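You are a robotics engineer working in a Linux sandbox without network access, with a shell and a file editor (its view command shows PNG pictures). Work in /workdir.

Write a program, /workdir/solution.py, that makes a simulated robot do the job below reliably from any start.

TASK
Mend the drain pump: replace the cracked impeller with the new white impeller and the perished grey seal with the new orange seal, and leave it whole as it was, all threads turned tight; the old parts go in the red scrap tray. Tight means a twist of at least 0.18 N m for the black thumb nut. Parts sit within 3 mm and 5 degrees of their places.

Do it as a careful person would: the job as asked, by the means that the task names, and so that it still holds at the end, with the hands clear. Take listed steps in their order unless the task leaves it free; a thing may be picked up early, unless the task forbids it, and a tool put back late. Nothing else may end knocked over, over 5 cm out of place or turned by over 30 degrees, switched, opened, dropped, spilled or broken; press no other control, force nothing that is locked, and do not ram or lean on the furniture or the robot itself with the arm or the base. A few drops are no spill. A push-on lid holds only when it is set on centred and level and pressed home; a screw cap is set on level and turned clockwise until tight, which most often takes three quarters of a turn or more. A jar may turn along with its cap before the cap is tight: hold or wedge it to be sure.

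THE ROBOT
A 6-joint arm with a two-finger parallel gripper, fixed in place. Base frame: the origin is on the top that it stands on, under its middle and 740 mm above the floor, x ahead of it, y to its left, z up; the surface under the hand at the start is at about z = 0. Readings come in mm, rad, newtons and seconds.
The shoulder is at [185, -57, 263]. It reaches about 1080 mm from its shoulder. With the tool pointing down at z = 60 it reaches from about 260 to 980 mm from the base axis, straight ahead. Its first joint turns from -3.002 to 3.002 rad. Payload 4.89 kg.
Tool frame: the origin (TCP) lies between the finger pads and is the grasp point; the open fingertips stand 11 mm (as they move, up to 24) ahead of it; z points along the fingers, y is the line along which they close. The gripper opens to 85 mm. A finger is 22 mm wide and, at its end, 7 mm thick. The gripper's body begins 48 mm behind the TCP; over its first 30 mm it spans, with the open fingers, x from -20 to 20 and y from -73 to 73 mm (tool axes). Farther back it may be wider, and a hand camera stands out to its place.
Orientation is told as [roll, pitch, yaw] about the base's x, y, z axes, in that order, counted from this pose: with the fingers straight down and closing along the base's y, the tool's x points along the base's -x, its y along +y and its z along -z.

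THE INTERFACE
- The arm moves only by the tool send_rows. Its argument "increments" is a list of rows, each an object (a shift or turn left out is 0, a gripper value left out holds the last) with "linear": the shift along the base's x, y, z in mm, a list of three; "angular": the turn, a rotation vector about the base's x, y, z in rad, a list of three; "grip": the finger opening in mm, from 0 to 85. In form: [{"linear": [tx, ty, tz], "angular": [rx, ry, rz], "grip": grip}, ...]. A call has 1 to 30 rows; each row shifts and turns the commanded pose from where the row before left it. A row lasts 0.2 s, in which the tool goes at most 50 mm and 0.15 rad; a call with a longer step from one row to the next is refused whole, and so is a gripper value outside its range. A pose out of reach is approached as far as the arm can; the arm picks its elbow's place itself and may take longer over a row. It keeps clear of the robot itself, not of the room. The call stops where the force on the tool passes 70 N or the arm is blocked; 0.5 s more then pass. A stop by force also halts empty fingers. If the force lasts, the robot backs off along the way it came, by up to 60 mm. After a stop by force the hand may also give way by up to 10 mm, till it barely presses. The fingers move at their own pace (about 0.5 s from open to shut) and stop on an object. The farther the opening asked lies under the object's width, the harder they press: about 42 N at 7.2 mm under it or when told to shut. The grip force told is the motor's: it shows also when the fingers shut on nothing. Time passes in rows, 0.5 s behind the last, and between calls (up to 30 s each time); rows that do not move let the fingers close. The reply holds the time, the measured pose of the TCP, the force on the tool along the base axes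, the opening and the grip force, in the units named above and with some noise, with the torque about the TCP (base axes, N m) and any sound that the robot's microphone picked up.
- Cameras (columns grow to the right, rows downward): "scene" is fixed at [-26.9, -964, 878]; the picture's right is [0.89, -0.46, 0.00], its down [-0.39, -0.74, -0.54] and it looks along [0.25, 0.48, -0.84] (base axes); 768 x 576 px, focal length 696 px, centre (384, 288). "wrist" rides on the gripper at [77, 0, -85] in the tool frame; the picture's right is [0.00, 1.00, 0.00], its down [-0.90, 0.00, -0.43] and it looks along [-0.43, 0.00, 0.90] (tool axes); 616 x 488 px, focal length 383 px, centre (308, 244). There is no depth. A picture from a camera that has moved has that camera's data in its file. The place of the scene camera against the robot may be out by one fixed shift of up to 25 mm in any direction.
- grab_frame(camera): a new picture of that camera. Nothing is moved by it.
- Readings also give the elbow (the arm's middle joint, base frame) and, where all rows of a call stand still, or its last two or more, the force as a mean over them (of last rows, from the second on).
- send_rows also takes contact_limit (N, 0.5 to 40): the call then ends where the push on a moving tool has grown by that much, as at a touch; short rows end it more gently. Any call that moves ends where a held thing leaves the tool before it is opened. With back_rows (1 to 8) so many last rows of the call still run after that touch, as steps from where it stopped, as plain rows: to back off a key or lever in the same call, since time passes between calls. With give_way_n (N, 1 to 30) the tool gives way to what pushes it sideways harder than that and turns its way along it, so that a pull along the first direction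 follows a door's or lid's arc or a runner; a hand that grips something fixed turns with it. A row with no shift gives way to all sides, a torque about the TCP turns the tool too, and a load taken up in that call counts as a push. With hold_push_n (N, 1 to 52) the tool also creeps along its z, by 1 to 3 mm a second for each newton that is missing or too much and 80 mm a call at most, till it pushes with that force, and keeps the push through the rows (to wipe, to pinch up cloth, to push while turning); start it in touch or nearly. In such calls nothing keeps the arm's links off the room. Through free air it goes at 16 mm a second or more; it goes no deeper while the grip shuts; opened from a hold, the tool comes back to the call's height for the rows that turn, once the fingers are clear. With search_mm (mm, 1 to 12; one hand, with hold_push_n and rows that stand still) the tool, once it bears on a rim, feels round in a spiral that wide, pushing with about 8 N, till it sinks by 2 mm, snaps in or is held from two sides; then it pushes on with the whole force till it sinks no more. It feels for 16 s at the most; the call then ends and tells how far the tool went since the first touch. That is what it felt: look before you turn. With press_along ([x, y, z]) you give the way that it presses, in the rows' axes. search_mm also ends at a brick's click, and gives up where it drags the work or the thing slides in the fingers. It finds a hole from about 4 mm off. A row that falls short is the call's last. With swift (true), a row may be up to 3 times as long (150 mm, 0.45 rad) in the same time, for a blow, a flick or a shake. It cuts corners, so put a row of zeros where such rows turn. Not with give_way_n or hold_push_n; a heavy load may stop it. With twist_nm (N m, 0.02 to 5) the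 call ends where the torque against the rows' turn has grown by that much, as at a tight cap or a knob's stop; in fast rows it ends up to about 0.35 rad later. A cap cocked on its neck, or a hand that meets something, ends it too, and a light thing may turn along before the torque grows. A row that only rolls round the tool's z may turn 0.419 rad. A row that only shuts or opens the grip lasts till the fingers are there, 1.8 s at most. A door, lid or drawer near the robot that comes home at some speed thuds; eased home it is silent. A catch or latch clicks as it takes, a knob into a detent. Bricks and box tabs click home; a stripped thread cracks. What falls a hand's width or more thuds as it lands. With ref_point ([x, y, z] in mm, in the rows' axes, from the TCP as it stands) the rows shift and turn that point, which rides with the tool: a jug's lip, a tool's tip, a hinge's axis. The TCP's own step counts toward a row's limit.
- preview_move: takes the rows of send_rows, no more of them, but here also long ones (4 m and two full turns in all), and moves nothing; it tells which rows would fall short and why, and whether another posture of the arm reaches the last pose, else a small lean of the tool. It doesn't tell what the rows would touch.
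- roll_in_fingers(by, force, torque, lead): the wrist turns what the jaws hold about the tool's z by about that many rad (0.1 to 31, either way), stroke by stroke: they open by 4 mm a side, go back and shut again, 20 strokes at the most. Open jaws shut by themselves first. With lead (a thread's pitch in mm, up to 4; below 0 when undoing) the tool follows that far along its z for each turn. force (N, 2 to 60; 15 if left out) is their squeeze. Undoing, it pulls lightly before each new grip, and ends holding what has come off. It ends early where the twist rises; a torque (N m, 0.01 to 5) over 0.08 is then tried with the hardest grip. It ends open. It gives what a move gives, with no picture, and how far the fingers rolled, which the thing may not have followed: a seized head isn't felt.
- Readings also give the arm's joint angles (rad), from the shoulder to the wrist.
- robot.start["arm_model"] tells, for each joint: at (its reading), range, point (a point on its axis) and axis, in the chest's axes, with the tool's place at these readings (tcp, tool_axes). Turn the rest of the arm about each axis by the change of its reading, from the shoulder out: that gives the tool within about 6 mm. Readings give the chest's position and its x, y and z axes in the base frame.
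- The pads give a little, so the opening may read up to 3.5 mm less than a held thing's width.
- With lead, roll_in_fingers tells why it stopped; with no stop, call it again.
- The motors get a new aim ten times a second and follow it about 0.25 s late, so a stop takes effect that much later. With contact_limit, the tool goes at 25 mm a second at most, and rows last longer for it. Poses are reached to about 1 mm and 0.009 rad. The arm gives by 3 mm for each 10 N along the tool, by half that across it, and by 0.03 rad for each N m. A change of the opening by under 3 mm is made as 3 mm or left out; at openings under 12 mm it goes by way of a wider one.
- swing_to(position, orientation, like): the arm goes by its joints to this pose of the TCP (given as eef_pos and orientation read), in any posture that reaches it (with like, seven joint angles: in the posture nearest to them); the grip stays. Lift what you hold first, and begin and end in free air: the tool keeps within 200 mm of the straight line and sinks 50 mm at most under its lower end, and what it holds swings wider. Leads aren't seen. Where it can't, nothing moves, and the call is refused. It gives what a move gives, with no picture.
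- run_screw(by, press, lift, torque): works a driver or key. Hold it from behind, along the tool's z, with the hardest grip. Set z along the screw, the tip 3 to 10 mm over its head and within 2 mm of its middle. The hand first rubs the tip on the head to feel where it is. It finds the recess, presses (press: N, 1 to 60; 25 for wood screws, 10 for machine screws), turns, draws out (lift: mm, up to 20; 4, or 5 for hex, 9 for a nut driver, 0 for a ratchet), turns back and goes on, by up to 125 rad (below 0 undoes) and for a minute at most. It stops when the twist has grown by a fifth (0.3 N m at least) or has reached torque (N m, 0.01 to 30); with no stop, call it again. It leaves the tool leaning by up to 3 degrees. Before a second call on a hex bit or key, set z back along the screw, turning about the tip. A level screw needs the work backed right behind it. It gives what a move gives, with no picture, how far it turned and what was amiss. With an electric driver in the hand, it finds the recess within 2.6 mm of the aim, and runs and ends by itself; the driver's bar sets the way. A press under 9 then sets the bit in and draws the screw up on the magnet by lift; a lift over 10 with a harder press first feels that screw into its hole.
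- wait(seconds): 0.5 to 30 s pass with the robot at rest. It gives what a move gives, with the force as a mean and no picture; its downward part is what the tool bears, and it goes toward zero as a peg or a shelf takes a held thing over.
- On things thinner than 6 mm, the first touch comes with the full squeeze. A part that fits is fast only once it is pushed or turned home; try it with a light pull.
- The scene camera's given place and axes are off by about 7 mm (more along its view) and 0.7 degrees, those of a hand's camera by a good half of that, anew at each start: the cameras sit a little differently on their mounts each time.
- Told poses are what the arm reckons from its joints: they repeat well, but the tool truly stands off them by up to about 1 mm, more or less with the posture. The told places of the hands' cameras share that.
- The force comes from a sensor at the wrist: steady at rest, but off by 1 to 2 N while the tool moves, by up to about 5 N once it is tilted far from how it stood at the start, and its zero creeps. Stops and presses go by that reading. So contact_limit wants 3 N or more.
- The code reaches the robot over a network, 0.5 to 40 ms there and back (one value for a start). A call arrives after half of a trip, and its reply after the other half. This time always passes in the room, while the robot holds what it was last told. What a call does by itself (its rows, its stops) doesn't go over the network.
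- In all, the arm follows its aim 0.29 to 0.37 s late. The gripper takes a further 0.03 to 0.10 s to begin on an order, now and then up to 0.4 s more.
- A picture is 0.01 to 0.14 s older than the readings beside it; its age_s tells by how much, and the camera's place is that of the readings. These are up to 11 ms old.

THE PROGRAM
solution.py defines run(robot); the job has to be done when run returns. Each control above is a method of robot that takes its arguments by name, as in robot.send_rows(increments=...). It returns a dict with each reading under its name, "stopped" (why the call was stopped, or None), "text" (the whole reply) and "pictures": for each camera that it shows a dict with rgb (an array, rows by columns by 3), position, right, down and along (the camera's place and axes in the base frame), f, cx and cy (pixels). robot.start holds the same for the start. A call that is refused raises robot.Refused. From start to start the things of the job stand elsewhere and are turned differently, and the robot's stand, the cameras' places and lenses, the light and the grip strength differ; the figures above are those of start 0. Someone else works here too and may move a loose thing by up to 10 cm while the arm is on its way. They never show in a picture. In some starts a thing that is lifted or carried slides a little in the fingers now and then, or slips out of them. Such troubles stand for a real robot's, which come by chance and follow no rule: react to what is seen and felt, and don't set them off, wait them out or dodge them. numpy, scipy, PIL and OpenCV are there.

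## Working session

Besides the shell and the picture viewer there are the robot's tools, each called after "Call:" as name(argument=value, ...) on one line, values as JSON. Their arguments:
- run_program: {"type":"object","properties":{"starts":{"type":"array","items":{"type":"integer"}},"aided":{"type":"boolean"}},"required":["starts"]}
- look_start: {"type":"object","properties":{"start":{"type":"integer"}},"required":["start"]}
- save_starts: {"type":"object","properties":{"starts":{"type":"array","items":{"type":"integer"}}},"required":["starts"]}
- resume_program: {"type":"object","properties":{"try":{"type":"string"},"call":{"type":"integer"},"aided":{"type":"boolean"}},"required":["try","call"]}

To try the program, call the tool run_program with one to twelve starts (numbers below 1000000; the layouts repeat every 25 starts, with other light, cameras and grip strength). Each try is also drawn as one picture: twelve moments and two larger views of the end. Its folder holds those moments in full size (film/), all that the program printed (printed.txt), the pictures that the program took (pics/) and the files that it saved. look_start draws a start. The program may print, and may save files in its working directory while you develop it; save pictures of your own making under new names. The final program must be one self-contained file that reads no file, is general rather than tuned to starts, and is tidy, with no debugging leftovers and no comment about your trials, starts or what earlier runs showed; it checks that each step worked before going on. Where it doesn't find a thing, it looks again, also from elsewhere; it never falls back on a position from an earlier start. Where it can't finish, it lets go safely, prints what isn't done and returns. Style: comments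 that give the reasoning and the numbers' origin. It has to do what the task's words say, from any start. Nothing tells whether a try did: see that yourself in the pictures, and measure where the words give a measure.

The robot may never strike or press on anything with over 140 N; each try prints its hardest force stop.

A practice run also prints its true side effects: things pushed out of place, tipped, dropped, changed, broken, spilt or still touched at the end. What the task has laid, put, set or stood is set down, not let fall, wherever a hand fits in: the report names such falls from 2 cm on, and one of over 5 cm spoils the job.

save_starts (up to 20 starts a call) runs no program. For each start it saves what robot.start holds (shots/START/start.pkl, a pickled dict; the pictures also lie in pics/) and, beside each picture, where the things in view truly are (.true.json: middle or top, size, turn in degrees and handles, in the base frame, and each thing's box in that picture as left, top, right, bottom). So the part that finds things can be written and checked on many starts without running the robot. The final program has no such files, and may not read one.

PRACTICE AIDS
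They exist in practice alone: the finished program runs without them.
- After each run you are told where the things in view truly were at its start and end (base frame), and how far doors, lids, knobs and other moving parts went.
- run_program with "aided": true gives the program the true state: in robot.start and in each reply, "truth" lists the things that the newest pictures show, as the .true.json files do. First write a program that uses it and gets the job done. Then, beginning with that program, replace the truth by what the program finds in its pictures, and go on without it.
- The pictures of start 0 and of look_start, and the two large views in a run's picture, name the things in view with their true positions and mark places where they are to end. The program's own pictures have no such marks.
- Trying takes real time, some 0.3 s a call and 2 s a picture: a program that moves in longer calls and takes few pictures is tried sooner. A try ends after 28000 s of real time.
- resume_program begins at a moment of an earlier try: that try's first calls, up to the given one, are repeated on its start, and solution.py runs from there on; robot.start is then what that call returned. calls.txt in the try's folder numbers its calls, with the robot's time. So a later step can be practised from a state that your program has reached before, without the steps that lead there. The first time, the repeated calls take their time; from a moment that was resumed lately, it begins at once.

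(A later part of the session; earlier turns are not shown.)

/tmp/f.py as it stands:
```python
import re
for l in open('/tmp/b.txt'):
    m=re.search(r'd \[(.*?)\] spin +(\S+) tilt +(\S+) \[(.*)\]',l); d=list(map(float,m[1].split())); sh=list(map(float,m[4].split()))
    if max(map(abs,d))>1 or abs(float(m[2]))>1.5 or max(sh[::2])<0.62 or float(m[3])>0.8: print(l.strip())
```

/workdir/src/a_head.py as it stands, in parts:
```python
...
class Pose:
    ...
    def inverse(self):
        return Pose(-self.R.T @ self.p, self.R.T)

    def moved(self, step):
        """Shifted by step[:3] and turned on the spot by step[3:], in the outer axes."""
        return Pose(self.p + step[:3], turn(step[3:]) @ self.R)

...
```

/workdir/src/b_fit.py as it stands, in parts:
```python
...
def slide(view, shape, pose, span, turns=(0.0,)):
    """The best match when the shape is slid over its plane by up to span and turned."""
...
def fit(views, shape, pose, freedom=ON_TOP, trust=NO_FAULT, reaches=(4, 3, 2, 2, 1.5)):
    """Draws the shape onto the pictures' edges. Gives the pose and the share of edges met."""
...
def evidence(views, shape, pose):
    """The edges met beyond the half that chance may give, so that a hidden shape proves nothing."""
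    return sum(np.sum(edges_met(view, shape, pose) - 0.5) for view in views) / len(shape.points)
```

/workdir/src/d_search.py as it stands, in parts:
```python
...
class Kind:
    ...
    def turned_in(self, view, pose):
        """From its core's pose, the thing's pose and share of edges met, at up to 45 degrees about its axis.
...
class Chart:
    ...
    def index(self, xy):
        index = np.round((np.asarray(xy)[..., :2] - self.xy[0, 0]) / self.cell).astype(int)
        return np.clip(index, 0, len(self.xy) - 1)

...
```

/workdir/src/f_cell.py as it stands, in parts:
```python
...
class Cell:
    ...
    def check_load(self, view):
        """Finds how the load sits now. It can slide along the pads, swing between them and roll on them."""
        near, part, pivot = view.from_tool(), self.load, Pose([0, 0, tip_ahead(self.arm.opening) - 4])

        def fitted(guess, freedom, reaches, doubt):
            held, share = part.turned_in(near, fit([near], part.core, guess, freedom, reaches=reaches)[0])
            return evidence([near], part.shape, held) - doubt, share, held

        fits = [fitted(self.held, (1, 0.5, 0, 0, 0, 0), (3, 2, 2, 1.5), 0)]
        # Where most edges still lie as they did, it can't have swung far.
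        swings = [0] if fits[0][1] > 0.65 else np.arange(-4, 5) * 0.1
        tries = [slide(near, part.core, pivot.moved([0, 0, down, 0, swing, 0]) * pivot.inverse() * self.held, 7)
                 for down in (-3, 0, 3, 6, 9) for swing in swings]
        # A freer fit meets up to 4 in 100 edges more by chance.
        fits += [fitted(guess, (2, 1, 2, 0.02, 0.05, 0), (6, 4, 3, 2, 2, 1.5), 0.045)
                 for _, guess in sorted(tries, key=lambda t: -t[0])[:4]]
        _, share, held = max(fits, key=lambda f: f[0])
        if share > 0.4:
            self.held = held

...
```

```bash
cd /workdir && cat src/g_job.py; python3 /tmp/f.py | cut -c1-220
```

```text
PITCHES = (-0.62, 1.05)  # near the ground; beyond the first the camera is too low, beyond the second the wrist
STANDOFF = 35.0  # from here the camera sees a part whole, and the fingertips are clear of it


class Handling(Cell):
    """Takes parts up and sets them down, wherever and however they lie."""

    def __init__(self, robot):
        super().__init__(robot)
        self.scrap = [self.old_impeller, self.old_seal]
        self.tried = []  # the poses chosen so far in this step

    def room_for(self, tools, grasp, scene, own=None):
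        """The first of these poses at which the hand touches nothing, and the gap it leaves to other things."""
        for tool in tools:
            middles, radii = self.arm.balls(tool, grasp.opening, grasp.width)
            # A fingertip's corner stands 1.5 mm out of its ball.
            if np.min(middles[:, 2] - radii - self.ground.height(middles, radii - 2)) < 2.5:
                continue
            if own and np.min(own.gaps(middles) - radii) < 0.5:
                continue
            # The hand comes down from above, and then goes along its fingers.
            back = -STANDOFF * tool.R[:, 2]
            way = middles + np.array([0 * back, back / 4, back / 2, back, back + 30 * UP, back + 60 * UP])[:, None]
            gap = np.min(scene.gaps(way.reshape(-1, 3)).reshape(len(way), -1) - radii)
            # The leaflet leans back by half its height; the chart has its foot up to two cells too near.
            beside = 0.9 * (self.ground.chart.at(self.ground.free, middles) + 8 + 0.5 * middles[:, 2])
            gap = min(gap, np.min(np.maximum(beside, middles[:, 2] - LEAFLET) - radii))
            if gap > 1:
                return tool, min(gap, 15)
        return None, 0

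    def best(self, options, margin=np.zeros(6)):
        """Of (cost, pose, ...) options, the cheapest that is in reach even when shifted by the margin."""
        def cost(option):
            own, tool = option[:2]
            again = sum(np.linalg.norm(tool.p - old.p) < 30 and tool.angle_to(old) < 0.4 for old in self.tried)
            return own + 0.5 * abs(self.arm.roll_at(tool) - self.arm.roll) + 15 * again

        for option in sorted(options, key=cost):
            tool = option[1]
            off_stops = abs(self.arm.roll_at(tool)) < ROLL - 0.3 * tool.lean
            if off_stops and self.arm.reaches(tool.moved(margin), self.clear()):
                self.tried.append(tool)
                return option[1:]
        return None

    def grasp_options(self, part):
        """The ways to take a loose part. The hand should lean little, and be able to stand the part upright."""
        scene, own = self.scene(part), Shape().plus(part.shape, part.pose)
        for rank, grasp in enumerate(part.grasps):
            for yaw, pitch in itertools.product(grasp.yaws, np.arange(-20, 22) * 0.15):
                aim = part.pose * grasp.tool(yaw, pitch)
                if aim.lean > PITCHES[1]:
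                    continue
                # Where the fingers have no room, they may grip higher up or off their middle.
                tools = (aim.raised(up) * Pose([off, 0, 0]) for off in (0, -6, 6) for up in np.arange(0, 11, 1.5))
                biting = (tool for tool in tools if grasp.bite(tool.inverse() * part.pose) > 1.5)
                tool, gap = self.room_for(biting, grasp, scene, own)
                if tool:
                    cost = 40 * tool.lean + np.linalg.norm(tool.p - aim.p) + 10 * rank - gap
                    if part not in self.scrap:
                        cost += 80 * abs(pitch - np.clip(pitch, *PITCHES))
                        cost += 30 * (not self.fits_on(part, grasp, tool.inverse() * part.pose))
                    yield cost, tool, grasp

    def fits_on(self, part, grasp, held):
        """Whether a part held so can go on the pump. The chamber goes on one way round only."""
        tool = self.seat(part) * held.inverse()
        right_way = part is not self.chamber or abs(self.arm.roll_at(tool)) < ROLL
        return grasp is part.grasps[0] and tool.lean < 0.25 and right_way

    def pick_up(self, part):
        choice = self.best(self.grasp_options(part))
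        if not choice:
            raise Lost(part, "the hand can't get at the")
        tool, grasp = choice
        on_part = part.pose.inverse() * tool
        self.line_up(part, lambda: (part.pose * on_part).ahead(-STANDOFF), grasp.opening)
        self.close_on(part, grasp, part.pose * on_part, part.pose)

    def close_on(self, part, grasp, tool, pose):
        """From just short of a part: in, shut, check by the width that it is held, and lift it."""
        arm = self.arm
        if arm.lower(tool, up=-tool.R[:, 2]):
            raise Mishap(f'the fingers met something beside the {part.name}')
        # Not all the way at once: fingers that miss would drag along whatever stands beside the part.
        for opening in (max(0, grasp.width - 6), 0):
            arm.grip(opening, 1)
            if abs(arm.opening - grasp.width) > 2.5:
                arm.grip(grasp.opening)
                raise Lost(part, 'the fingers missed the')
        self.lift(part, grasp, pose)

    def lift(self, part, grasp, pose):
        """Draws the part in the fingers straight up, till it is clear of all that guided it."""
        arm, before = self.arm, (part.where, part.pose)
        self.grasp, self.held = grasp, arm.tool.inverse() * pose
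        self.held.p[1] -= self.held(grasp.level * UP)[1] + grasp.aside  # the pads centre it
        self.record(part, 'hand')
        self.look()
        if arm.feel(arm.tool.p[2] + 25, 40, 2.5):
            self.let_go(*before)
            raise Lost(part, 'something holds back the')

    def let_go(self, where, pose=None):
        arm = self.arm
        arm.ease()
        self.record(self.load, where, pose)
        arm.grip(self.grasp.opening - 2)
        arm.creep(arm.tool.ahead(-STANDOFF), 10, 10)

    def laying_options(self, place):
        """The ways to bring the load down on a place, as nearly upright as the hand can turn it."""
        part, scene, square = self.load, self.scene(None), self.held.inverse()
        corners = part.shape.corners
        pitch = math.atan2(self.held.R[0, 2], -self.held.R[2, 2])
        for yaw, share in itertools.product(AROUND, (1, 0.8, 0.5, 0)):
            tip = share * np.clip(pitch, *PITCHES) - pitch
            axes = turn(yaw * UP) @ turn(tip * square.R[:, 1])
            x, y, _ = place - axes @ (part.top / 2 * UP)
            aim = Pose([x, y, place[2] + corners[:, 2].min() - (corners @ axes[2]).min()], axes) * square
            tool, gap = self.room_for((aim.raised(up) for up in np.arange(0, 11, 2)), self.grasp, scene)
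            if tool:
                yield 40 * tool.lean + (45 if part in self.scrap else 80) * abs(tip) + tool.p[2] - aim.p[2] - gap, tool

    def set_down(self, pose, where):
        """Lowers the load till it rests, at about this pose; opens, and looks how it has come to lie."""
        arm, part, goal = self.arm, self.load, pose * self.held.inverse()
        # A part that hangs askew swings level before it is felt.
        if not (arm.lower(goal.raised(2.5), 3) or arm.feel(goal.p[2] - 28)) or arm.tool.p[2] > goal.p[2] + 10:
            raise Mishap(f"the {part.name} didn't come to rest where it should")
        self.let_go(where, pose)
        if pose.tilt > 0.05 or not self.follow(part, self.look()):
            self.locate(part)

    def free_places(self):
        """Places that are bare and level and leave room round the load, the nearest to the pump first."""
        chart, need = self.ground.chart, 75 if self.load is self.chamber else 30
        gap = np.minimum(self.ground.bare - need, self.ground.room - 90)
        for shape, pose in self.bodies(None):
            gap = np.minimum(gap, -chart.depth(chart.hull(pose(shape.corners))) - need - 40)
        reach = chart.away(self.arm.hub)
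        # The hand moves most freely at middling reach, and well ahead of the mast behind the arm.
        cramped = np.max([400 - reach, reach - 750, self.arm.hub[0] + 50 - chart.xy[..., 0], 0 * reach], 0)
        cost = chart.away(self.pump.pose.p) + 10 * np.maximum(0, -gap) + 3 * cramped + 1e4 * (reach < 340)
        for tool in self.tried:
            cost += 300 * (chart.away(tool.p) < 50)
        return [np.r_[xy, self.ground.height(xy)] for xy in chart.peaks(-cost, -1e4, 40, 30)]

    def park(self):
        """Sets the load down on a free place, to be fetched later."""
        for place in self.free_places():
            # It should stay in reach if it ends up a little nearer to the robot.
            choice = self.best(sorted(self.laying_options(place), key=lambda o: o[0])[:8],
                               np.r_[25 * unit(self.arm.hub - place[:2]), -15, 0, 0, 0])
            if choice:
                pose = choice[0] * self.held
                self.arm.travel(choice[0].raised(25), self.clear())
                self.look()
                return self.set_down(pose, 'loose')
        raise Mishap(f'there is no place in reach for the {self.load.name}')

    def lay_in_tray(self, along):
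        """Lays the load in the tray, this far along it."""
        choice = self.best(self.laying_options(self.tray.pose([along, 0, TRAY_FLOOR])))
        if not choice:
            raise Mishap('the scrap tray is out of reach')
        in_tray = self.tray.pose.inverse() * choice[0] * self.held
        self.line_up(self.tray, lambda: (self.tray.pose * in_tray * self.held.inverse()).ahead(-120))
        self.arm.creep((self.tray.pose * in_tray * self.held.inverse()).ahead(-50), 5, 10)
        self.set_down(self.tray.pose * in_tray, 'tray')

    def fetch(self, part):
        """Gets a part into the hand so that it can go on. One that has tipped is stood up first, in stages."""
        for _ in range(6):
            if part.where == 'loose':
                self.pick_up(part)
            if self.fits_on(part, self.grasp, self.held):
                return
            self.park()
        raise Mishap(f"the {part.name} doesn't stay upright")


STROKE = 2 * ROLL  # what the wrist turns in one go


class Job(Handling):
    """The repair, step by step."""

    def over_pump(self, poses, across=False):
        """Of these poses the one whose fingers stay clear of the studs, with the least wrist roll."""
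        def cost(tool):
            off_line = abs(math.sin(tool.yaw - self.pump.pose.yaw - across * PI / 2))
            roll = self.arm.roll_at(tool)
            # Of two that are as good the nearer wins, or the hand would swing to and fro between them.
            return 10 * off_line + abs(roll) + 0.1 * abs(roll - self.arm.roll) + 100 * (abs(roll) > 3)
        return min(poses, key=cost)

    def over_shaft(self, z):
        return self.over_pump(hand(self.pump.pose.p, z, self.pump.pose.yaw + half) for half in (0, PI))

    def grasp_at(self, part, pose):
        grasp = part.grasps[0]
        return self.over_pump((pose * grasp.tool(yaw) for yaw in grasp.yaws), part is self.chamber)

    def view_of(self, part):
        """A close picture of the chamber or the impeller on the pump."""
        return self.line_up(self.pump, lambda: self.grasp_at(part, self.seat(part)).raised(40), part.grasps[0].opening)

    def askew(self, part, pose):
        """Whether a part on the pump is turned from its place by over 3.5 degrees, of the 5 allowed."""
        return part.period > 0 and abs(wrap(pose.yaw - self.pump.pose.yaw, part.period)) > math.radians(3.5)

    # The nuts

    def at_nut(self, nut, roll, risen):
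        return self.arm.rolled(self.seat(nut).p, EAR + risen + nut.grasps[0].tool(0).p[2], roll)

    def reach_nut(self, nut, roll):
        """Brings the open fingers round a nut on its stud. Gives how high over the ear it stands."""
        view = self.line_up(self.pump, lambda: self.at_nut(nut, roll, STANDOFF), nut.grasps[0].opening)
        risen = np.clip(self.on_seat(nut, view).p[2] - EAR, 0, THREAD)
        if self.arm.lower(self.at_nut(nut, roll, risen)):
            raise Mishap(f'the fingers met something beside the {nut.name}')
        return risen

    def regrip(self, nut, roll, risen, hard=False):
        """Opens, rolls the wrist back and takes the nut anew."""
        arm, grasp = self.arm, nut.grasps[0]
        if arm.opening < grasp.width + 5:
            arm.grip(grasp.opening - 3)
        if abs(arm.roll - roll) > 0.1:
            arm.spin(arm.roll - roll)
        arm.settle(self.at_nut(nut, roll, risen))
        arm.grip(0 if hard else grasp.width - 2.3)
        if abs(arm.opening - grasp.width) > 1.8:
            raise Lost(nut, 'the fingers missed the')

    def threaded(self):
        """A light pull on the nut in the fingers: tells whether its thread holds it."""
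        holds = self.arm.feel(self.arm.tool.p[2] + 5, 4, 1.0)
        if holds:
            self.arm.ease()
        return holds

    def unscrew(self, nut):
        arm, risen = self.arm, self.reach_nut(nut, ROLL)
        for stroke in range(14):
            self.regrip(nut, ROLL, risen, hard=stroke == 0)
            arm.spin(STROKE, LEAD)
            risen = min(THREAD, risen + LEAD * STROKE / (2 * PI))
            held = arm.tool.inverse() * self.seat(nut).raised(risen)
            if risen == THREAD and not self.threaded():
                arm.grip(0)
                return self.lift(nut, nut.grasps[0], arm.tool * held)
        raise Mishap(f"the {nut.name} doesn't come off its stud")

    def run_down(self, nut):
        """Starts a nut on its thread and runs it down to just short of the chamber's ear."""
        arm, risen, caught = self.arm, self.reach_nut(nut, -ROLL), False
        for _ in range(12):
            self.regrip(nut, -ROLL, risen)
            if not caught:
                arm.send([{'linear': [0, 0, -1]}])  # 3 N, for the thread to take
            free = arm.spin(-STROKE, LEAD, twist_nm=0.15)
            caught = caught or self.threaded()
            if not caught:
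                arm.feel(arm.tool.p[2] - 8)
                continue
            risen -= LEAD * STROKE / (2 * PI)
            if risen < 1 or not free:
                return arm.grip(nut.grasps[0].opening)
        raise Mishap(f"the {nut.name}'s thread doesn't take")

    def wrench(self, nut, twist, step):
        """Turns a nut on, by so many rad in each row, till it resists with this twist."""
        arm = self.arm
        self.reach_nut(nut, -ROLL)
        for _ in range(8):
            zero = arm.twist
            self.regrip(nut, -ROLL, -1, hard=True)
            arm.send([STILL] * 10)  # most of the twist that comes with the grip dies away in 2 s
            arm.spin(-30 * step, LEAD, step, twist_nm=twist + max(0, arm.twist - zero))
            resists = 'torque' in arm.stopped
            arm.grip(nut.grasps[0].opening)
            if resists:
                return
        raise Mishap(f'the {nut.name} turns on and on')

    def tighten(self):
        """Turn about, as one nut alone would lever the chamber up.
< truncated lines 295-401 >
..._TOP))
        # A part may roll in the fingers at the last, and the chamber also sinks with its ears beside the studs.
        if part.period and self.askew(part, self.on_seat(part, self.view_of(part))):
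            self.lift_off(part)
            raise Mishap(f'the {part.name} went on askew')
        if part in self.nuts:
            self.run_down(part)
        elif part is not self.chamber:
            self.press_home(part, 42 if part is self.new_seal else 0)

    def inspect(self):
        """A last close look: the chamber and both nuts must be down on their seats."""
        view = self.view_of(self.chamber)
        for part in [self.chamber] + self.nuts:
            pose = self.on_seat(part, view)
            if abs(pose.p[2] - part.seat.p[2]) > 3 or self.askew(part, pose):
                raise Unfinished(f"the {part.name} doesn't sit as it should")

    def steps(self):
        yield 'find the pump and the new parts', self.calibrate, ()
        for part in self.nuts + [self.chamber]:
            yield f'take off the {part.name}', self.put_aside, (part,)
        for part in self.scrap:
            yield f'lay the {part.name} in the tray', self.discard, (part,)
        for part in [self.new_seal, self.new_impeller, self.chamber] + self.nuts:
            yield f'fit the {part.name}', self.put_on, (part,)
        yield 'tighten the nuts', self.tighten, ()
        yield 'check the pump', self.inspect, ()

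    def withdraw(self):
        """Frees the hand from whatever it touches, and lifts it clear."""
        if not self.load:
            self.arm.grip(min(85, self.arm.opening + 6))
        self.arm.rise(self.clear())

    def recover(self, trouble):
        self.withdraw()
        if isinstance(trouble, Lost):
            (self.locate if trouble.thing in self.parts else self.search)(trouble.thing)
        elif self.ground:
            self.survey()

    def persist(self, step, args):
        """Does a step. After a mishap it looks how things stand, and goes on from there."""
        self.tried, trouble = [], None
        for _ in range(8):
            try:
                if trouble:
                    self.recover(trouble)
                return step(*args)
            except Dropped:
                trouble = Lost(self.load, 'the fingers lost the')
                self.record(self.load, 'loose', self.arm.tool * self.held)
            except Mishap as mishap:
                trouble = mishap
            print(f'Mishap: {trouble}.')
        raise Unfinished(trouble)

    def leave(self):
        """Sets down what the hand still holds, on a free place or else right where it is, and clears off."""
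        with contextlib.suppress(Mishap, Unfinished):
            if self.load:
                self.park()
        with contextlib.suppress(Mishap):
            if self.load:
                self.arm.feel(0, 5, 5)
                self.let_go('loose')
        self.load, self.arm.carrying = None, False
        with contextlib.suppress(Mishap):
            self.withdraw()
            self.arm.rise(300)


def run(robot):
    job = Job(robot)
    steps = list(job.steps())
    try:
        while steps:
            job.persist(*steps[0][1:])
            del steps[0]
        print('The pump is mended.')
    except Unfinished as trouble:
        print(f'Stopped: {trouble}. Not done: ' + '; '.join(step[0] for step in steps) + '.')
    job.leave()
025_start25 258 perished sea d [ 1.9   0.18 -1.92] spin  -0.2 tilt  1.8 [0.51 0.   0.84 0.15 0.83 0.14 0.83 0.14 0.67 0.07] 0.4s
025_start25 377 chamber      d [ 1.71  0.46 -0.  ] spin  -3.8 tilt  2.4 [0.57 0.04 0.53 0.02 0.95 0.29 0.95 0.29 0.95 0.29] 1.1s
025_start25 384 chamber      d [-0.24 -0.11  0.  ] spin  -4.8 tilt  0.0 [0.92 0.27 0.96 0.29 0.96 0.29 0.96 0.29 0.95 0.28] 0.9s
025_start25 392 chamber      d [ 0.21  0.52 -1.07] spin  -3.7 tilt  0.6 [0.69 0.12 0.94 0.28 0.94 0.28 0.94 0.28 0.72 0.14] 0.9s
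025_start25 400 chamber      d [ 2.31 -0.26 -0.28] spin  -1.5 tilt  2.3 [0.54 0.03 0.52 0.01 0.92 0.26 0.92 0.26 0.58 0.05] 1.1s
025_start26 69 first thumb  d [-0.41  0.41 -0.74] spin   0.0 tilt  2.1 [0.62 0.05 0.76 0.11 0.76 0.11 0.76 0.11 0.52 0.01] 0.2s
025_start26 125 second thumb d [-0.23  0.21 -0.47] spin  -0.0 tilt  1.4 [0.64 0.05 0.76 0.11 0.76 0.11 0.76 0.11 0.76 0.11] 0.2s
025_start27 60 first thumb  d [ 0.41  0.14 -0.75] spin  -0.0 tilt  1.1 [0.66 0.06 0.79 0.11 0.74 0.09 0.65 0.06 0.83 0.13] 0.1s
025_start27 67 first thumb  d [ 0.47 -0.11 -6.63] spin  -0.0 tilt  1.3 [ 0.12 -0.15  0.96  0.18  0.96  0.18  0.96  0.18  0.96  0.18] 0.2s
025_start28 133 second thumb d [ 1.2   0.16 -1.63] spin  -0.0 tilt  0.2 [0.72 0.08 0.83 0.13 0.85 0.14 0.85 0.14 0.52 0.01] 0.1s
025_start28 245 new seal     d [-1.08 -0.62  0.  ] spin   0.0 tilt  0.0 [0.98 0.18 0.98 0.19 0.98 0.19 0.98 0.19 0.98 0.19] 0.1s
025_start29 219 perished sea d [ 1.19 -0.02  0.  ] spin  -0.0 tilt  0.0 [0.87 0.16 0.91 0.17 0.91 0.17 0.91 0.17 0.91 0.17] 0.1s
025_start29 303 new impeller d [ 0.65  0.1  -3.18] spin  -0.7 tilt  8.2 [0.79 0.12 0.75 0.1  0.76 0.11 0.77 0.11 0.91 0.18] 0.2s
025_start31 307 new impeller d [ 1.82  0.04 -6.64] spin   0.5 tilt  9.3 [0.68 0.08 0.72 0.09 0.72 0.09 0.72 0.09 0.82 0.13] 0.2s
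025_start39 125 second thumb d [ 0.03  0.06 -1.14] spin  -0.0 tilt  0.7 [0.71 0.08 0.8  0.12 0.87 0.15 0.8  0.12 0.64 0.05] 0.1s
025_start39 326 new impeller d [ 0.06 -0.18  0.  ] spin -12.1 tilt  0.0 [0.79 0.12 0.79 0.12 0.8  0.13 0.8  0.13 0.75 0.1 ] 0.2s
025_start39 361 chamber      d [-1.67 -0.53 -0.25] spin  -1.7 tilt  2.1 [ 0.74  0.16  0.95  0.29  0.95  0.29  0.95  0.29  0.46 -0.03] 0.9s
025_start43 123 second thumb d [-0.   -0.06 -3.33] spin  -0.0 tilt  1.5 [ 0.44 -0.02  0.79  0.11  0.9   0.15  0.81  0.12  0.81  0.12] 0.2s
025_start43 287 new impeller d [-0.32 -0.02  0.  ] spin -12.8 tilt  0.0 [0.8  0.12 0.76 0.11 0.77 0.11 0.75 0.11 0.79 0.12] 0.2s
025_start47 76 first thumb  d [ 0.65 -0.22 -1.35] spin   0.0 tilt  0.8 [0.64 0.05 0.85 0.14 0.79 0.11 0.85 0.14 0.85 0.14] 0.2s
025_start47 298 new impeller d [ 0.87  0.31 -2.92] spin  -0.1 tilt  8.1 [0.75 0.1  0.79 0.13 0.79 0.13 0.79 0.13 0.84 0.15] 0.2s
026_start33 136 second thumb d [-0.07 -0.09 -1.62] spin  -0.0 tilt  0.8 [0.65 0.06 0.84 0.14 0.82 0.13 0.64 0.06 0.84 0.14] 0.1s
026_start33 239 cracked impe d [-0.21 -0.35  0.  ] spin  18.0 tilt  0.0 [0.85 0.14 0.86 0.15 0.86 0.15 0.86 0.15 0.66 0.07] 0.2s
026_start33 387 chamber      d [-1.53  0.05  0.23] spin  -3.3 tilt  1.7 [0.7  0.14 0.96 0.31 0.96 0.31 0.96 0.31 0.96 0.31] 0.9s
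026_start34 75 first thumb  d [ 0.76  0.1  -1.89] spin  -0.0 tilt  0.5 [0.69 0.08 0.89 0.16 0.89 0.16 0.89 0.16 0.6  0.04] 0.1s
026_start36 66 first thumb  d [ 0.44  0.15 -1.45] spin  -0.0 tilt  0.6 [0.65 0.06 0.82 0.13 0.82 0.13 0.82 0.13 0.8  0.12] 0.1s
026_start36 123 second thumb d [-0.41  0.06 -0.98] spin  -0.0 tilt  1.1 [0.65 0.06 0.85 0.13 0.87 0.14 0.85 0.13 0.85 0.13] 0.1s
026_start36 261 cracked impe d [-1.19 -0.01  2.16] spin  -0.1 tilt  1.2 [0.63 0.05 0.78 0.12 0.78 0.12 0.7  0.09 0.78 0.12] 0.3s
026_start38 125 second thumb d [ 0.22  0.36 -1.2 ] spin   0.0 tilt  0.8 [0.71 0.08 0.78 0.11 0.84 0.14 0.84 0.14 0.8  0.12] 0.1s
026_start38 191 cracked impe d [0.89 0.31 0.33] spin   0.3 tilt  1.9 [0.76 0.11 0.9  0.16 0.9  0.16 0.84 0.15 0.9  0.16] 0.2s
026_start39 129 second thumb d [ 0.31 -0.39 -1.53] spin  -0.0 tilt  0.7 [0.71 0.08 0.84 0.14 0.82 0.13 0.59 0.04 0.84 0.14] 0.1s
026_start41 126 second thumb d [ 0.59 -0.02 -1.88] spin  -0.0 tilt  0.7 [0.64 0.05 0.82 0.13 0.82 0.13 0.82 0.13 0.82 0.13] 0.2s
026_start41 192 chamber      d [ 0.47  0.16 -0.06] spin  -3.4 tilt  1.7 [0.65 0.1  0.95 0.28 0.95 0.28 0.52 0.01 0.53 0.02] 0.9s
026_start42 240 new seal     d [1.18 0.12 2.12] spin  -0.1 tilt  3.2 [0.61 0.04 0.96 0.18 0.96 0.18 0.96 0.18 0.96 0.18] 0.3s
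026_start42 324 chamber      d [-0.95 -0.35  0.14] spin  -1.3 tilt  1.7 [ 0.61  0.08  0.92  0.29  0.92  0.29  0.92  0.29  0.41 -0.06] 1.1s
026_start43 299 new impeller d [ 1.59  0.18 -5.97] spin  -0.2 tilt  9.0 [0.72 0.09 0.76 0.11 0.77 0.11 0.76 0.11 0.83 0.14] 0.2s
026_start44 181 cracked impe d [ 0.17 -0.21  0.  ] spin  -6.1 tilt  0.0 [0.76 0.11 0.84 0.14 0.84 0.14 0.7  0.08 0.84 0.14] 0.2s
022_start15 257 perished sea d [-1.08 -0.85  0.  ] spin  -0.0 tilt  0.0 [0.89 0.15 0.87 0.14 0.89 0.15 0.87 0.14 0.87 0.14] 0.1s
022_start15 263 perished sea d [-10.     0.36   7.54] spin   0.2 tilt 17.6 [ 0.41 -0.03  0.72  0.07  0.73  0.08  0.73  0.08  0.73  0.08] 0.3s
022_start15 276 perished sea d [-3.7  -5.72  1.76] spin  -0.5 tilt  1.3 [ 0.38 -0.04  0.81  0.09  0.81  0.09  0.8   0.09  0.76  0.08] 0.3s
022_start15 282 perished sea d [ 6.2   4.32 -9.49] spin  -0.1 tilt  8.9 [0.62 0.03 0.84 0.1  0.84 0.1  0.54 0.01 0.61 0.03] 0.3s
022_start15 342 new seal     d [1.07 0.08 0.  ] spin  -0.0 tilt  0.0 [0.93 0.17 0.95 0.18 0.96 0.18 0.95 0.17 0.95 0.18] 0.1s
022_start17 70 first thumb  d [-0.45  0.16 -1.69] spin  -0.0 tilt  1.9 [0.56 0.02 0.79 0.11 0.85 0.13 0.81 0.12 0.81 0.12] 0.2s
022_start17 125 second thumb d [ 0.51  0.09 -2.14] spin  -0.0 tilt  0.1 [0.64 0.05 0.76 0.11 0.76 0.11 0.76 0.11 0.76 0.11] 0.2s
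022_start17 154 chamber      d [-1.   -0.19  0.42] spin  -4.0 tilt  1.4 [ 0.6   0.07  0.95  0.3   0.95  0.3   0.95  0.3   0.37 -0.07] 1.1s yawerr -0.0 tilt 1.4/2
022_start17 238 new seal     d [-0.06  0.09  0.95] spin  -0.0 tilt  2.4 [0.72 0.09 0.92 0.16 0.92 0.16 0.92 0.16 0.91 0.16] 0.1s
022_start17 289 new impeller d [0.05 0.38 0.  ] spin  12.8 tilt  0.0 [0.72 0.09 0.75 0.1  0.72 0.09 0.76 0.11 0.7  0.08] 0.2s yawerr 0.7 tilt 0.2/0
022_start17 319 chamber      d [-0.17  0.16  0.  ] spin  -2.3 tilt  0.0 [0.91 0.26 0.92 0.27 0.92 0.26 0.92 0.27 0.92 0.27] 0.9s yawerr -0.4 tilt 0.0/0
022_start19 74 first thumb  d [ 0.65  0.18 -1.5 ] spin  -0.0 tilt  0.5 [0.71 0.08 0.89 0.16 0.89 0.16 0.89 0.16 0.89 0.16] 0.1s
022_start19 126 second thumb d [ 0.76  0.31 -1.65] spin  -0.0 tilt  0.7 [0.71 0.08 0.87 0.15 0.87 0.15 0.69 0.08 0.87 0.15] 0.1s
022_start19 234 new seal     d [1.15 0.31 0.  ] spin   0.0 tilt  0.0 [0.97 0.18 0.96 0.18 0.96 0.18 0.96 0.18 0.96 0.18] 0.1s
022_start20 65 first thumb  d [ 1.19  0.1  -2.16] spin   0.0 tilt  0.5 [0.6  0.04 0.78 0.11 0.78 0.11 0.78 0.11 0.78 0.11] 0.2s
022_start22 239 new seal     d [ 0.86  0.29 -1.06] spin  -0.0 tilt  0.7 [0.86 0.15 0.88 0.16 0.98 0.2  0.98 0.2  0.98 0.2 ] 0.1s
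022_start24 61 first thumb  d [ 0.91 -0.26 -1.83] spin   0.0 tilt  0.8 [0.62 0.05 0.75 0.1  0.75 0.1  0.75 0.1  0.61 0.04] 0.2s
022_start24 240 new seal     d [ 1.22 -0.03  0.  ] spin  -0.0 tilt  0.0 [0.95 0.17 0.95 0.17 0.95 0.17 0.95 0.17 0.95 0.17] 0.1s
022_start8 271 cracked impe d [-1.8   0.23  0.  ] spin  -0.1 tilt  0.0 [0.74 0.1  0.78 0.11 0.78 0.11 0.79 0.11 0.76 0.1 ] 0.2s yawerr 0.4 tilt 0.0/0
022_start8 337 new seal     d [ 0.99  0.21 -0.18] spin  -0.0 tilt  3.1 [0.69 0.08 0.95 0.18 0.95 0.18 0.96 0.18 0.95 0.18] 0.1s
022_start9 67 first thumb  d [ 1.15 -0.03 -2.01] spin   0.0 tilt  1.0 [0.61 0.04 0.78 0.11 0.78 0.11 0.64 0.05 0.78 0.11] 0.2s
022_start9 124 second thumb d [-0.2  -0.27 -0.75] spin   0.0 tilt  1.2 [0.75 0.1  0.87 0.14 0.85 0.14 0.89 0.15 0.61 0.04] 0.1s
022_start9 318 chamber      d [-1.09  0.51 -0.12] spin   4.3 tilt  1.7 [0.72 0.15 0.92 0.29 0.92 0.29 0.92 0.29 0.92 0.29] 0.9s yawerr 0.4 tilt 1.7/2
023_start0 306 cracked impe d [-0.31 -0.21 -0.58] spin  -0.7 tilt  1.1 [0.82 0.13 0.93 0.17 0.94 0.18 0.93 0.17 0.67 0.07] 0.2s yawerr -1.1 tilt 1.1/0
023_start0 537 first thumb  d [1.17 0.04 0.  ] spin  -0.0 tilt  0.0 [0.67 0.09 0.7  0.12 0.68 0.11 0.67 0.11 0.68 0.1 ] 0.1s
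023_start0 654 first thumb  d [ 0.28 -0.28 -0.19] spin  -0.6 tilt  3.0 [0.53 0.01 0.76 0.14 0.76 0.14 0.74 0.14 0.76 0.14] 0.2s
023_start1 393 new impeller d [ 1.85  0.16 -4.83] spin  -0.3 tilt  9.4 [0.66 0.07 0.76 0.11 0.75 0.11 0.76 0.11 0.8  0.13] 0.2s yawerr -0.2 tilt 9.5/0
023_start10 136 second thumb d [ 0.99  0.1  -1.59] spin  -0.0 tilt  0.4 [0.67 0.07 0.79 0.11 0.81 0.12 0.85 0.13 0.85 0.13] 0.1s
023_start10 167 second thumb d [ 0.04  0.05 -1.56] spin   0.0 tilt  0.8 [0.62 0.04 0.75 0.09 0.81 0.12 0.85 0.13 0.85 0.13] 0.2s
023_start10 709 first thumb  d [-1.16  0.05  2.92] spin   0.4 tilt  0.2 [ 0.46 -0.02  0.85  0.17  0.84  0.16  0.84  0.16  0.5   0.  ] 0.2s
023_start10 822 first thumb  d [-0.54 -0.81  3.42] spin   4.0 tilt  6.3 [0.6  0.04 0.66 0.07 0.68 0.07 0.84 0.14 0.71 0.09] 0.2s
023_start11 120 first thumb  d [ 1.02 -0.31 -1.42] spin  -0.1 tilt  0.2 [0.75 0.14 0.89 0.22 0.89 0.22 0.81 0.17 0.73 0.13] 0.1s
023_start11 423 perished sea d [ 1.05 -0.16  0.  ] spin   0.0 tilt  0.0 [0.93 0.17 0.92 0.16 0.92 0.16 0.92 0.16 0.92 0.16] 0.1s
023_start12 309 new seal     d [ 1.34  0.45 -2.05] spin   0.2 tilt  1.7 [0.7  0.08 0.89 0.16 0.91 0.16 0.89 0.15 0.88 0.15] 0.1s
023_start12 358 new impeller d [ 1.62 -0.09 -4.65] spin   0.3 tilt  8.6 [0.71 0.09 0.79 0.12 0.89 0.18 0.79 0.12 0.82 0.14] 0.2s yawerr -0.0 tilt 8.5/0
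023_start14 91 first thumb  d [ 1.76  0.18 -2.3 ] spin  -2.1 tilt  1.5 [0.68 0.09 0.75 0.12 0.74 0.12 0.78 0.14 0.68 0.1 ] 0.1s
023_start14 422 new impeller d [ 0.91  0.47 -2.4 ] spin  -0.4 tilt  7.8 [0.73 0.1  0.75 0.11 0.75 0.11 0.75 0.11 0.85 0.15] 0.2s yawerr -0.3 tilt 7.8/0
023_start2 242 cracked impe d [-1.17  0.56  0.  ] spin  -0.7 tilt  0.0 [0.78 0.12 0.74 0.1  0.73 0.1  0.77 0.11 0.77 0.11] 0.2s yawerr -0.5 tilt 0.0/0
023_start2 510 first thumb  d [-2.62  0.22  7.  ] spin  -0.2 tilt  5.8 [ 0.11 -0.15  0.85  0.14  0.85  0.14  0.87  0.15  0.87  0.15] 0.2s
023_start22 131 second thumb d [ 0.32 -0.4  -1.47] spin  -0.0 tilt  0.9 [0.73 0.09 0.87 0.15 0.85 0.14 0.89 0.16 0.55 0.02] 0.1s
023_start22 390 new impeller d [ 1.39 -0.07 -3.45] spin  -0.1 tilt  7.8 [0.71 0.08 0.8  0.12 0.8  0.12 0.8  0.12 0.85 0.15] 0.2s yawerr 0.2 tilt 7.9/0
023_start22 504 second thumb d [ 0.7   0.01 -1.28] spin  -0.0 tilt  0.9 [0.68 0.08 0.82 0.14 0.8  0.13 0.8  0.13 0.78 0.12] 0.1s
023_start22 509 second thumb d [0.75 0.02 0.19] spin  -0.0 tilt  1.4 [0.82 0.14 0.94 0.2  0.92 0.19 0.92 0.19 0.92 0.19] 0.1s
023_start6 61 first thumb  d [ 0.51  0.09 -1.4 ] spin  -0.0 tilt  0.5 [0.76 0.11 0.91 0.16 0.89 0.16 0.89 0.16 0.91 0.16] 0.1s
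023_start6 151 second thumb d [-0.65 -0.05 -1.08] spin   0.0 tilt  1.0 [0.69 0.08 0.87 0.15 0.84 0.14 0.87 0.15 0.87 0.15] 0.1s
023_start6 318 new seal     d [ 1.2 -0.3  0. ] spin   0.0 tilt  0.0 [0.96 0.19 0.97 0.19 0.97 0.19 0.97 0.19 0.97 0.19] 0.1s
023_start6 385 new impeller d [ 0.89  0.17 -1.2 ] spin  -0.8 tilt  0.3 [0.68 0.08 0.79 0.13 0.79 0.13 0.79 0.13 0.51 0.01] 0.2s yawerr -0.4 tilt 0.4/0
023_start7 204 cracked impe d [-1.17  0.29  0.  ] spin  -0.7 tilt  0.0 [0.83 0.13 0.83 0.13 0.85 0.14 0.8  0.12 0.84 0.14] 0.2s yawerr 0.1 tilt 0.0/0
023_start7 265 perished sea d [ 1.16  0.71 -2.91] spin  -0.3 tilt  1.2 [0.61 0.04 0.81 0.12 0.8  0.12 0.8  0.12 0.79 0.11] 0.3s
023_start7 547 second thumb d [ 1.34  0.5  -2.17] spin   0.1 tilt  0.5 [ 0.67  0.07  0.83  0.14  0.83  0.14  0.83  0.14  0.44 -0.03] 0.1s
```

```bash
cd /workdir && sed -n 290,405p src/g_job.py
```

```text
                return
        raise Mishap(f'the {nut.name} turns on and on')

    def tighten(self):
        """Turn about, as one nut alone would lever the chamber up.

        0.3 N m is well over the 0.18 asked for, and well under the 0.55 at which the pads slip.
        """
        for twist, step in ((0.15, 0.15), (0.25, 0.04), (0.3, 0.04)):
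            for nut in self.nuts:
                self.wrench(nut, twist, step)

    # Taking the pump apart

    def lift_off(self, part):
        """Takes the chamber or the impeller from its seat."""
        pose = self.on_seat(part, self.view_of(part))
        pose = pose.at_height(part.seat.p[2] + np.clip(pose.p[2] - part.seat.p[2], 0, part.proud))
        self.close_on(part, part.grasps[0], self.grasp_at(part, pose), pose)

    def pull_seal(self, seal):
        """Seated, the seal leaves no wall to take: it is first drawn up by its outside."""
        arm, grasp = self.arm, seal.grasps[0]
        for squeeze in (50, 48, 45, None):
            pose = self.on_seat(seal, self.line_up(self.pump, lambda: self.over_shaft(145), 68))
            if pose.p[2] > FLANGE + 5.5:
                break
            if squeeze is None or arm.lower(self.over_shaft(FLANGE + 1.5 + tip_ahead(56))):
                raise Mishap(f"the {seal.name} doesn't come up")
            arm.grip(squeeze, 1)
            top = arm.tool.p[2] + FLANGE + seal.proud - 0.5 - pose.p[2]
            for _ in range(12):
                if arm.tool.p[2] > top - 0.5:
                    break
                arm.send([{'linear': [0, 0, min(2.5, top - arm.tool.p[2] + 0.3)]}, STILL, STILL])
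            arm.ease()
            arm.grip(68)
        tool = self.grasp_at(seal, upright(pose.p, pose.p[2], self.pump.pose.yaw))
        arm.go(tool.at_height(arm.tool.p[2]), grasp.opening)
        self.close_on(seal, grasp, tool, pose)

    def take_off(self, part):
        if part in self.nuts:
            self.unscrew(part)
        elif part is self.old_seal:
            self.pull_seal(part)
        else:
            self.lift_off(part)

    # Putting it together

    def insert(self, part, meets):
        """Lowers the load onto its seat and lets go. It could first catch with its origin at this height."""
        arm, rests = self.arm, part.seat.p[2] + part.proud
        turns = np.arange(0, 2 * PI - 0.1, part.period or PI / 12)

        def goal(z):
            seats = (self.seat(part).at_height(z).moved([0, 0, 0, 0, 0, angle]) for angle in turns)
            return self.over_pump(seat * self.held.inverse() for seat in seats)

        def sunk():
            return (arm.tool * self.held).p[2] < rests + 3

        for attempt in range(4):
            self.line_up(self.pump, lambda: goal(meets + 14))
            if not arm.lower(goal(meets + 2), 3):
                arm.feel(goal(rests - 4).p[2], step=1.2)
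            if not sunk() and attempt > 0:
                arm.send([STILL] * 5, hold_push_n=8, search_mm=3)
            if sunk():
                if part is self.chamber:
                    arm.press(10)
                return self.let_go('pump')
            arm.go(goal(meets + 14))
        self.park()  # it may sit otherwise than it seems to, so it is taken anew
        raise Mishap(f"the {part.name} doesn't go onto its place")

    def press_home(self, part, opening):
        """Pushes a part home with the fingertips, and checks by their height that it went."""
        arm, home = self.arm, part.seat.p[2] + part.top + tip_ahead(opening)
        self.on_seat(part, self.line_up(self.pump, lambda: self.over_shaft(home + STANDOFF), opening))
        if not arm.lower(self.over_shaft(home + 10), 4):
            arm.feel(home - 3, 6)
        arm.press(47)  # push fits take 45 N at the most
        proud = arm.tool.p[2] - home
        arm.go(self.over_shaft(home + 40))
        if abs(proud) > 2:
            raise Lost(part, "pressing doesn't seat the")

    # The plan

    def put_aside(self, part):
        if part.where == 'pump':
            self.take_off(part)
        elif part.where == 'loose':
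            self.pick_up(part)  # it fell, and may lie in the way
        self.park()

    def discard(self, part):
        if part.where == 'pump':
            self.take_off(part)
        elif part.where == 'loose':
            self.pick_up(part)
        if part.where == 'hand':
            self.lay_in_tray(28 if part is self.old_seal else -38)
        if part.where != 'tray':
            raise Mishap(f"the {part.name} didn't stay in the tray")

    def put_on(self, part):
        if part.where != 'pump':
            self.fetch(part)
            self.insert(part, {self.new_seal: BOSS, self.new_impeller: SHAFT, self.chamber: 115}.get(part, STUD_TOP))
        # A part may roll in the fingers at the last, and the chamber also sinks with its ears beside the studs.
        if part.period and self.askew(part, self.on_seat(part, self.view_of(part))):
            self.lift_off(part)
            raise Mishap(f'the {part.name} went on askew')
```

```bash
cd /workdir && python3 - <<'E'
p='src/f_cell.py'; s=open(p).read()
a=s.index("        def fitted(guess, freedom, reaches, doubt):"); b=s.index("        _, share, held = max(fits")
s=s[:a]+'''        def fitted(guess, freedom, reaches):
            held, share = part.turned_in(near, fit([near], part.core, guess, freedom, reaches=reaches)[0])
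            return evidence([near], part.shape, held), share, held

        fits = [fitted(self.held, (1, 0.5, 0, 0, 0, 0), (3, 2, 2, 1.5))]
        steady = fits[0][1] > 0.6  # most edges still lie as they did, so a wide swing is unlikely
        tries = [slide(near, part.core, pivot.moved([0, 0, down, 0, swing, 0]) * pivot.inverse() * self.held, 7)
                 for down in (-3, 0, 3, 6, 9) for swing in ([0] if steady else np.arange(-4, 5) * 0.1)]
        for _, guess in sorted(tries, key=lambda t: -t[0])[:4]:
            merit, share, held = fitted(guess, (2, 1, 2, 0.02, 0.05, 0), (6, 4, 3, 2, 2, 1.5))
            # A freer fit meets up to 4 in 100 edges more by chance.
            fits.append((merit - 0.045 - 0.5 * steady * (self.held.inverse() * held).tilt, share, held))
'''+s[b:]
open(p,'w').write(s)
E
cat dev/lib.py | head -30; dev/build.sh; time (python3 dev/t20.py '02[23]*' >/tmp/a.txt & python3 dev/t20.py '02[56]*' >/tmp/b.txt; wait); cat /tmp/a.txt >>/tmp/b.txt; wc -l /tmp/b.txt; python3 /tmp/f.py | grep -v thumb | cut -c1-200
```

```text
import sys, pickle, glob, json, os
src = ''.join(open(f).read() for f in sorted(glob.glob('/workdir/src/[a-g]_*.py')))
exec(compile(src, 'src', 'exec'))
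np.set_printoptions(precision=2, suppress=True, linewidth=200)
def load(path, fault=None):
    d = pickle.load(open(path if path.endswith('.pkl') else path + '.pkl', 'rb')); l = d['last']
    tool = Pose(l['eef_pos'], Rotation.from_euler('xyz', l['orientation']).as_matrix() @ FLIP)
    v = View(d['pic'], tool, l['grip_width'], fault); v.name = path; v.truth = d['rep'].get('truth', l.get('truth')) or []
    v.truth = v.truth + [t for t in l.get('truth', []) if t['name'] not in [q['name'] for q in v.truth]]
    return v
def tpose(v, name, z=None):
    t = [t for t in v.truth if name in t['name']][0]
    c = t.get('centre', t.get('top'))
    return upright(c, t['foot_top_z'][0] if z is None else z, math.radians(t['yaw']))
def draw(v, items, sc=3, crop=True, gamma=0.6):
    im = cv2.resize((255 * (v.rgb / 255) ** gamma).astype(np.uint8)[:, :, ::-1], None, fx=sc, fy=sc, interpolation=cv2.INTER_CUBIC)
    allp = []
    for shape, pose in items:
        pts, px, n = v.outline(shape, pose)
        if not len(pts): continue
        off, st = v.nearest_edges(px, n, 2); allp.append(px)
        for p, o, s in zip(px, off, st):
            col = (0, 255, 0) if abs(o) < 1 and s > 0.7 * CLEAR_EDGE else (0, 0, 255)
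            cv2.circle(im, tuple(np.round(((p + 0.5) * sc - 0.5) * 8).astype(int)), 10, col, -1, cv2.LINE_AA, 3)
    if crop and allp:
        a = np.vstack(allp); lo = np.maximum(a.min(0) - 12, 0) * sc; hi = (a.max(0) + 12) * sc
        im = im[int(lo[1]):int(hi[1]), int(lo[0]):int(hi[0])]
    return im
def sheet(ims, cols, out='/tmp/m.png', maxw=1600):
    h = max(i.shape[0] for i in ims); w = max(i.shape[1] for i in ims)
1899 solution.py
1112 /tmp/b.txt
025_start25 258 perished sea d [ 1.9   0.18 -1.92] spin  -0.2 tilt  1.8 [0.51 0.   0.84 0.15 0.83 0.14 0.83 0.14 0.67 0.07] 0.3s
025_start25 377 chamber      d [ 1.71  0.46 -0.  ] spin  -3.8 tilt  2.4 [0.57 0.04 0.53 0.02 0.95 0.29 0.95 0.29 0.95 0.29] 1.0s
025_start25 384 chamber      d [-0.24 -0.11  0.  ] spin  -4.8 tilt  0.0 [0.92 0.27 0.96 0.29 0.96 0.29 0.96 0.29 0.95 0.28] 0.9s
025_start25 392 chamber      d [ 0.21  0.52 -1.07] spin  -3.7 tilt  0.6 [0.69 0.12 0.94 0.28 0.94 0.28 0.94 0.28 0.72 0.14] 0.9s
025_start25 400 chamber      d [ 2.32 -0.26 -0.28] spin  -1.5 tilt  2.3 [0.55 0.03 0.52 0.01 0.92 0.26 0.92 0.26 0.58 0.05] 1.1s
025_start28 245 new seal     d [-1.08 -0.62  0.  ] spin   0.0 tilt  0.0 [0.98 0.18 0.98 0.19 0.98 0.19 0.98 0.19 0.98 0.19] 0.1s
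025_start29 219 perished sea d [ 1.19 -0.02  0.  ] spin  -0.0 tilt  0.0 [0.87 0.16 0.91 0.17 0.91 0.17 0.91 0.17 0.91 0.17] 0.1s
025_start39 326 new impeller d [ 0.06 -0.18  0.  ] spin -12.1 tilt  0.0 [0.79 0.12 0.79 0.12 0.8  0.13 0.8  0.13 0.75 0.1 ] 0.2s
025_start39 361 chamber      d [-1.67 -0.53 -0.24] spin  -1.7 tilt  2.1 [ 0.74  0.16  0.95  0.29  0.95  0.29  0.95  0.29  0.46 -0.03] 0.9s
025_start43 287 new impeller d [-0.32 -0.02  0.  ] spin -12.8 tilt  0.0 [0.8  0.12 0.76 0.11 0.77 0.11 0.75 0.11 0.79 0.12] 0.2s
026_start33 239 cracked impe d [-0.21 -0.35  0.  ] spin  18.0 tilt  0.0 [0.85 0.14 0.86 0.15 0.86 0.15 0.86 0.15 0.66 0.07] 0.2s
026_start33 387 chamber      d [-1.53  0.05  0.23] spin  -3.3 tilt  1.7 [0.7  0.14 0.96 0.31 0.96 0.31 0.96 0.31 0.96 0.31] 0.9s
026_start36 261 cracked impe d [-1.21 -0.01  2.2 ] spin  -0.0 tilt  1.3 [0.63 0.05 0.78 0.12 0.78 0.12 0.7  0.09 0.79 0.12] 0.2s
026_start41 192 chamber      d [ 0.46  0.16 -0.07] spin  -3.4 tilt  1.7 [0.64 0.09 0.95 0.28 0.95 0.28 0.52 0.01 0.51 0.  ] 0.9s
026_start42 240 new seal     d [1.17 0.11 2.16] spin  -0.0 tilt  3.2 [0.61 0.04 0.96 0.18 0.96 0.18 0.96 0.18 0.96 0.18] 0.1s
026_start42 324 chamber      d [-0.96 -0.35  0.15] spin  -1.3 tilt  1.7 [0.61 0.08 0.92 0.29 0.92 0.29 0.92 0.29 0.92 0.29] 0.9s
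026_start44 181 cracked impe d [ 0.17 -0.21  0.  ] spin  -6.1 tilt  0.0 [0.76 0.11 0.84 0.14 0.84 0.14 0.7  0.08 0.84 0.14] 0.2s
022_start15 257 perished sea d [-1.08 -0.85  0.  ] spin  -0.0 tilt  0.0 [0.89 0.15 0.87 0.14 0.89 0.15 0.87 0.14 0.87 0.14] 0.1s
022_start15 263 perished sea d [-10.     0.36   7.54] spin   0.2 tilt 17.6 [ 0.41 -0.03  0.72  0.07  0.73  0.08  0.73  0.08  0.73  0.08] 0.3s
022_start15 276 perished sea d [-3.7  -5.72  1.76] spin  -0.5 tilt  1.3 [ 0.38 -0.04  0.81  0.09  0.81  0.09  0.8   0.09  0.76  0.08] 0.3s
022_start15 342 new seal     d [1.07 0.08 0.  ] spin  -0.0 tilt  0.0 [0.93 0.17 0.95 0.18 0.96 0.18 0.95 0.17 0.95 0.18] 0.1s
022_start17 154 chamber      d [-1.   -0.19  0.42] spin  -4.0 tilt  1.4 [0.6  0.07 0.95 0.3  0.95 0.3  0.95 0.3  0.95 0.3 ] 0.9s yawerr -0.0 tilt 1.4/2
022_start17 238 new seal     d [-0.06  0.09  0.95] spin  -0.0 tilt  2.4 [0.72 0.09 0.92 0.16 0.92 0.16 0.92 0.16 0.91 0.16] 0.1s
022_start17 289 new impeller d [0.05 0.38 0.  ] spin  12.8 tilt  0.0 [0.72 0.09 0.75 0.1  0.72 0.09 0.76 0.11 0.7  0.08] 0.2s yawerr 0.7 tilt 0.2/0
022_start17 319 chamber      d [-0.17  0.16  0.  ] spin  -2.3 tilt  0.0 [0.91 0.26 0.92 0.27 0.92 0.26 0.92 0.27 0.92 0.27] 0.9s yawerr -0.4 tilt 0.0/0
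022_start19 234 new seal     d [1.15 0.31 0.  ] spin   0.0 tilt  0.0 [0.97 0.18 0.96 0.18 0.96 0.18 0.96 0.18 0.96 0.18] 0.1s
022_start22 239 new seal     d [ 0.85  0.29 -1.06] spin  -0.0 tilt  0.7 [0.86 0.15 0.88 0.16 0.98 0.2  0.98 0.2  0.98 0.2 ] 0.1s
022_start24 240 new seal     d [ 1.22 -0.03  0.  ] spin  -0.0 tilt  0.0 [0.95 0.17 0.95 0.17 0.95 0.17 0.95 0.17 0.95 0.17] 0.1s
022_start8 271 cracked impe d [-1.8   0.23  0.  ] spin  -0.1 tilt  0.0 [0.74 0.1  0.78 0.11 0.78 0.11 0.79 0.11 0.76 0.1 ] 0.2s yawerr 0.4 tilt 0.0/0
022_start8 337 new seal     d [ 0.99  0.21 -0.18] spin  -0.0 tilt  3.1 [0.69 0.08 0.95 0.18 0.95 0.18 0.96 0.18 0.95 0.18] 0.1s
022_start9 318 chamber      d [-1.12  0.47  0.05] spin   4.3 tilt  1.6 [0.72 0.15 0.92 0.29 0.92 0.29 0.92 0.29 0.92 0.29] 0.9s yawerr 0.4 tilt 1.6/2
023_start0 312 cracked impe d [ 1.13  0.18 -0.21] spin   0.1 tilt  1.6 [0.67 0.08 0.84 0.15 0.85 0.15 0.68 0.09 0.73 0.11] 0.2s yawerr -0.7 tilt 1.5/0
023_start11 423 perished sea d [ 1.05 -0.16  0.  ] spin   0.0 tilt  0.0 [0.93 0.17 0.92 0.16 0.92 0.16 0.92 0.16 0.92 0.16] 0.1s
023_start12 309 new seal     d [ 1.34  0.45 -2.05] spin   0.2 tilt  1.7 [0.7  0.08 0.89 0.16 0.91 0.16 0.89 0.15 0.88 0.15] 0.1s
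023_start2 242 cracked impe d [-1.17  0.56  0.  ] spin  -0.7 tilt  0.0 [0.78 0.12 0.74 0.1  0.73 0.1  0.77 0.11 0.77 0.11] 0.2s yawerr -0.5 tilt 0.0/0
023_start6 318 new seal     d [ 1.2 -0.3  0. ] spin   0.0 tilt  0.0 [0.96 0.19 0.97 0.19 0.97 0.19 0.97 0.19 0.97 0.19] 0.1s
023_start6 385 new impeller d [ 0.88  0.17 -1.2 ] spin  -0.8 tilt  0.3 [0.68 0.08 0.79 0.13 0.79 0.13 0.79 0.13 0.51 0.01] 0.2s yawerr -0.4 tilt 0.4/0
023_start7 204 cracked impe d [-1.17  0.29  0.  ] spin  -0.7 tilt  0.0 [0.83 0.13 0.83 0.13 0.85 0.14 0.8  0.12 0.84 0.14] 0.2s yawerr 0.1 tilt 0.0/0
023_start7 265 perished sea d [ 1.16  0.71 -2.91] spin  -0.3 tilt  1.2 [0.61 0.04 0.81 0.12 0.8  0.12 0.8  0.12 0.6  0.04] 0.1s
real	2m49.041s
user	5m21.607s
sys	0m3.789s
```

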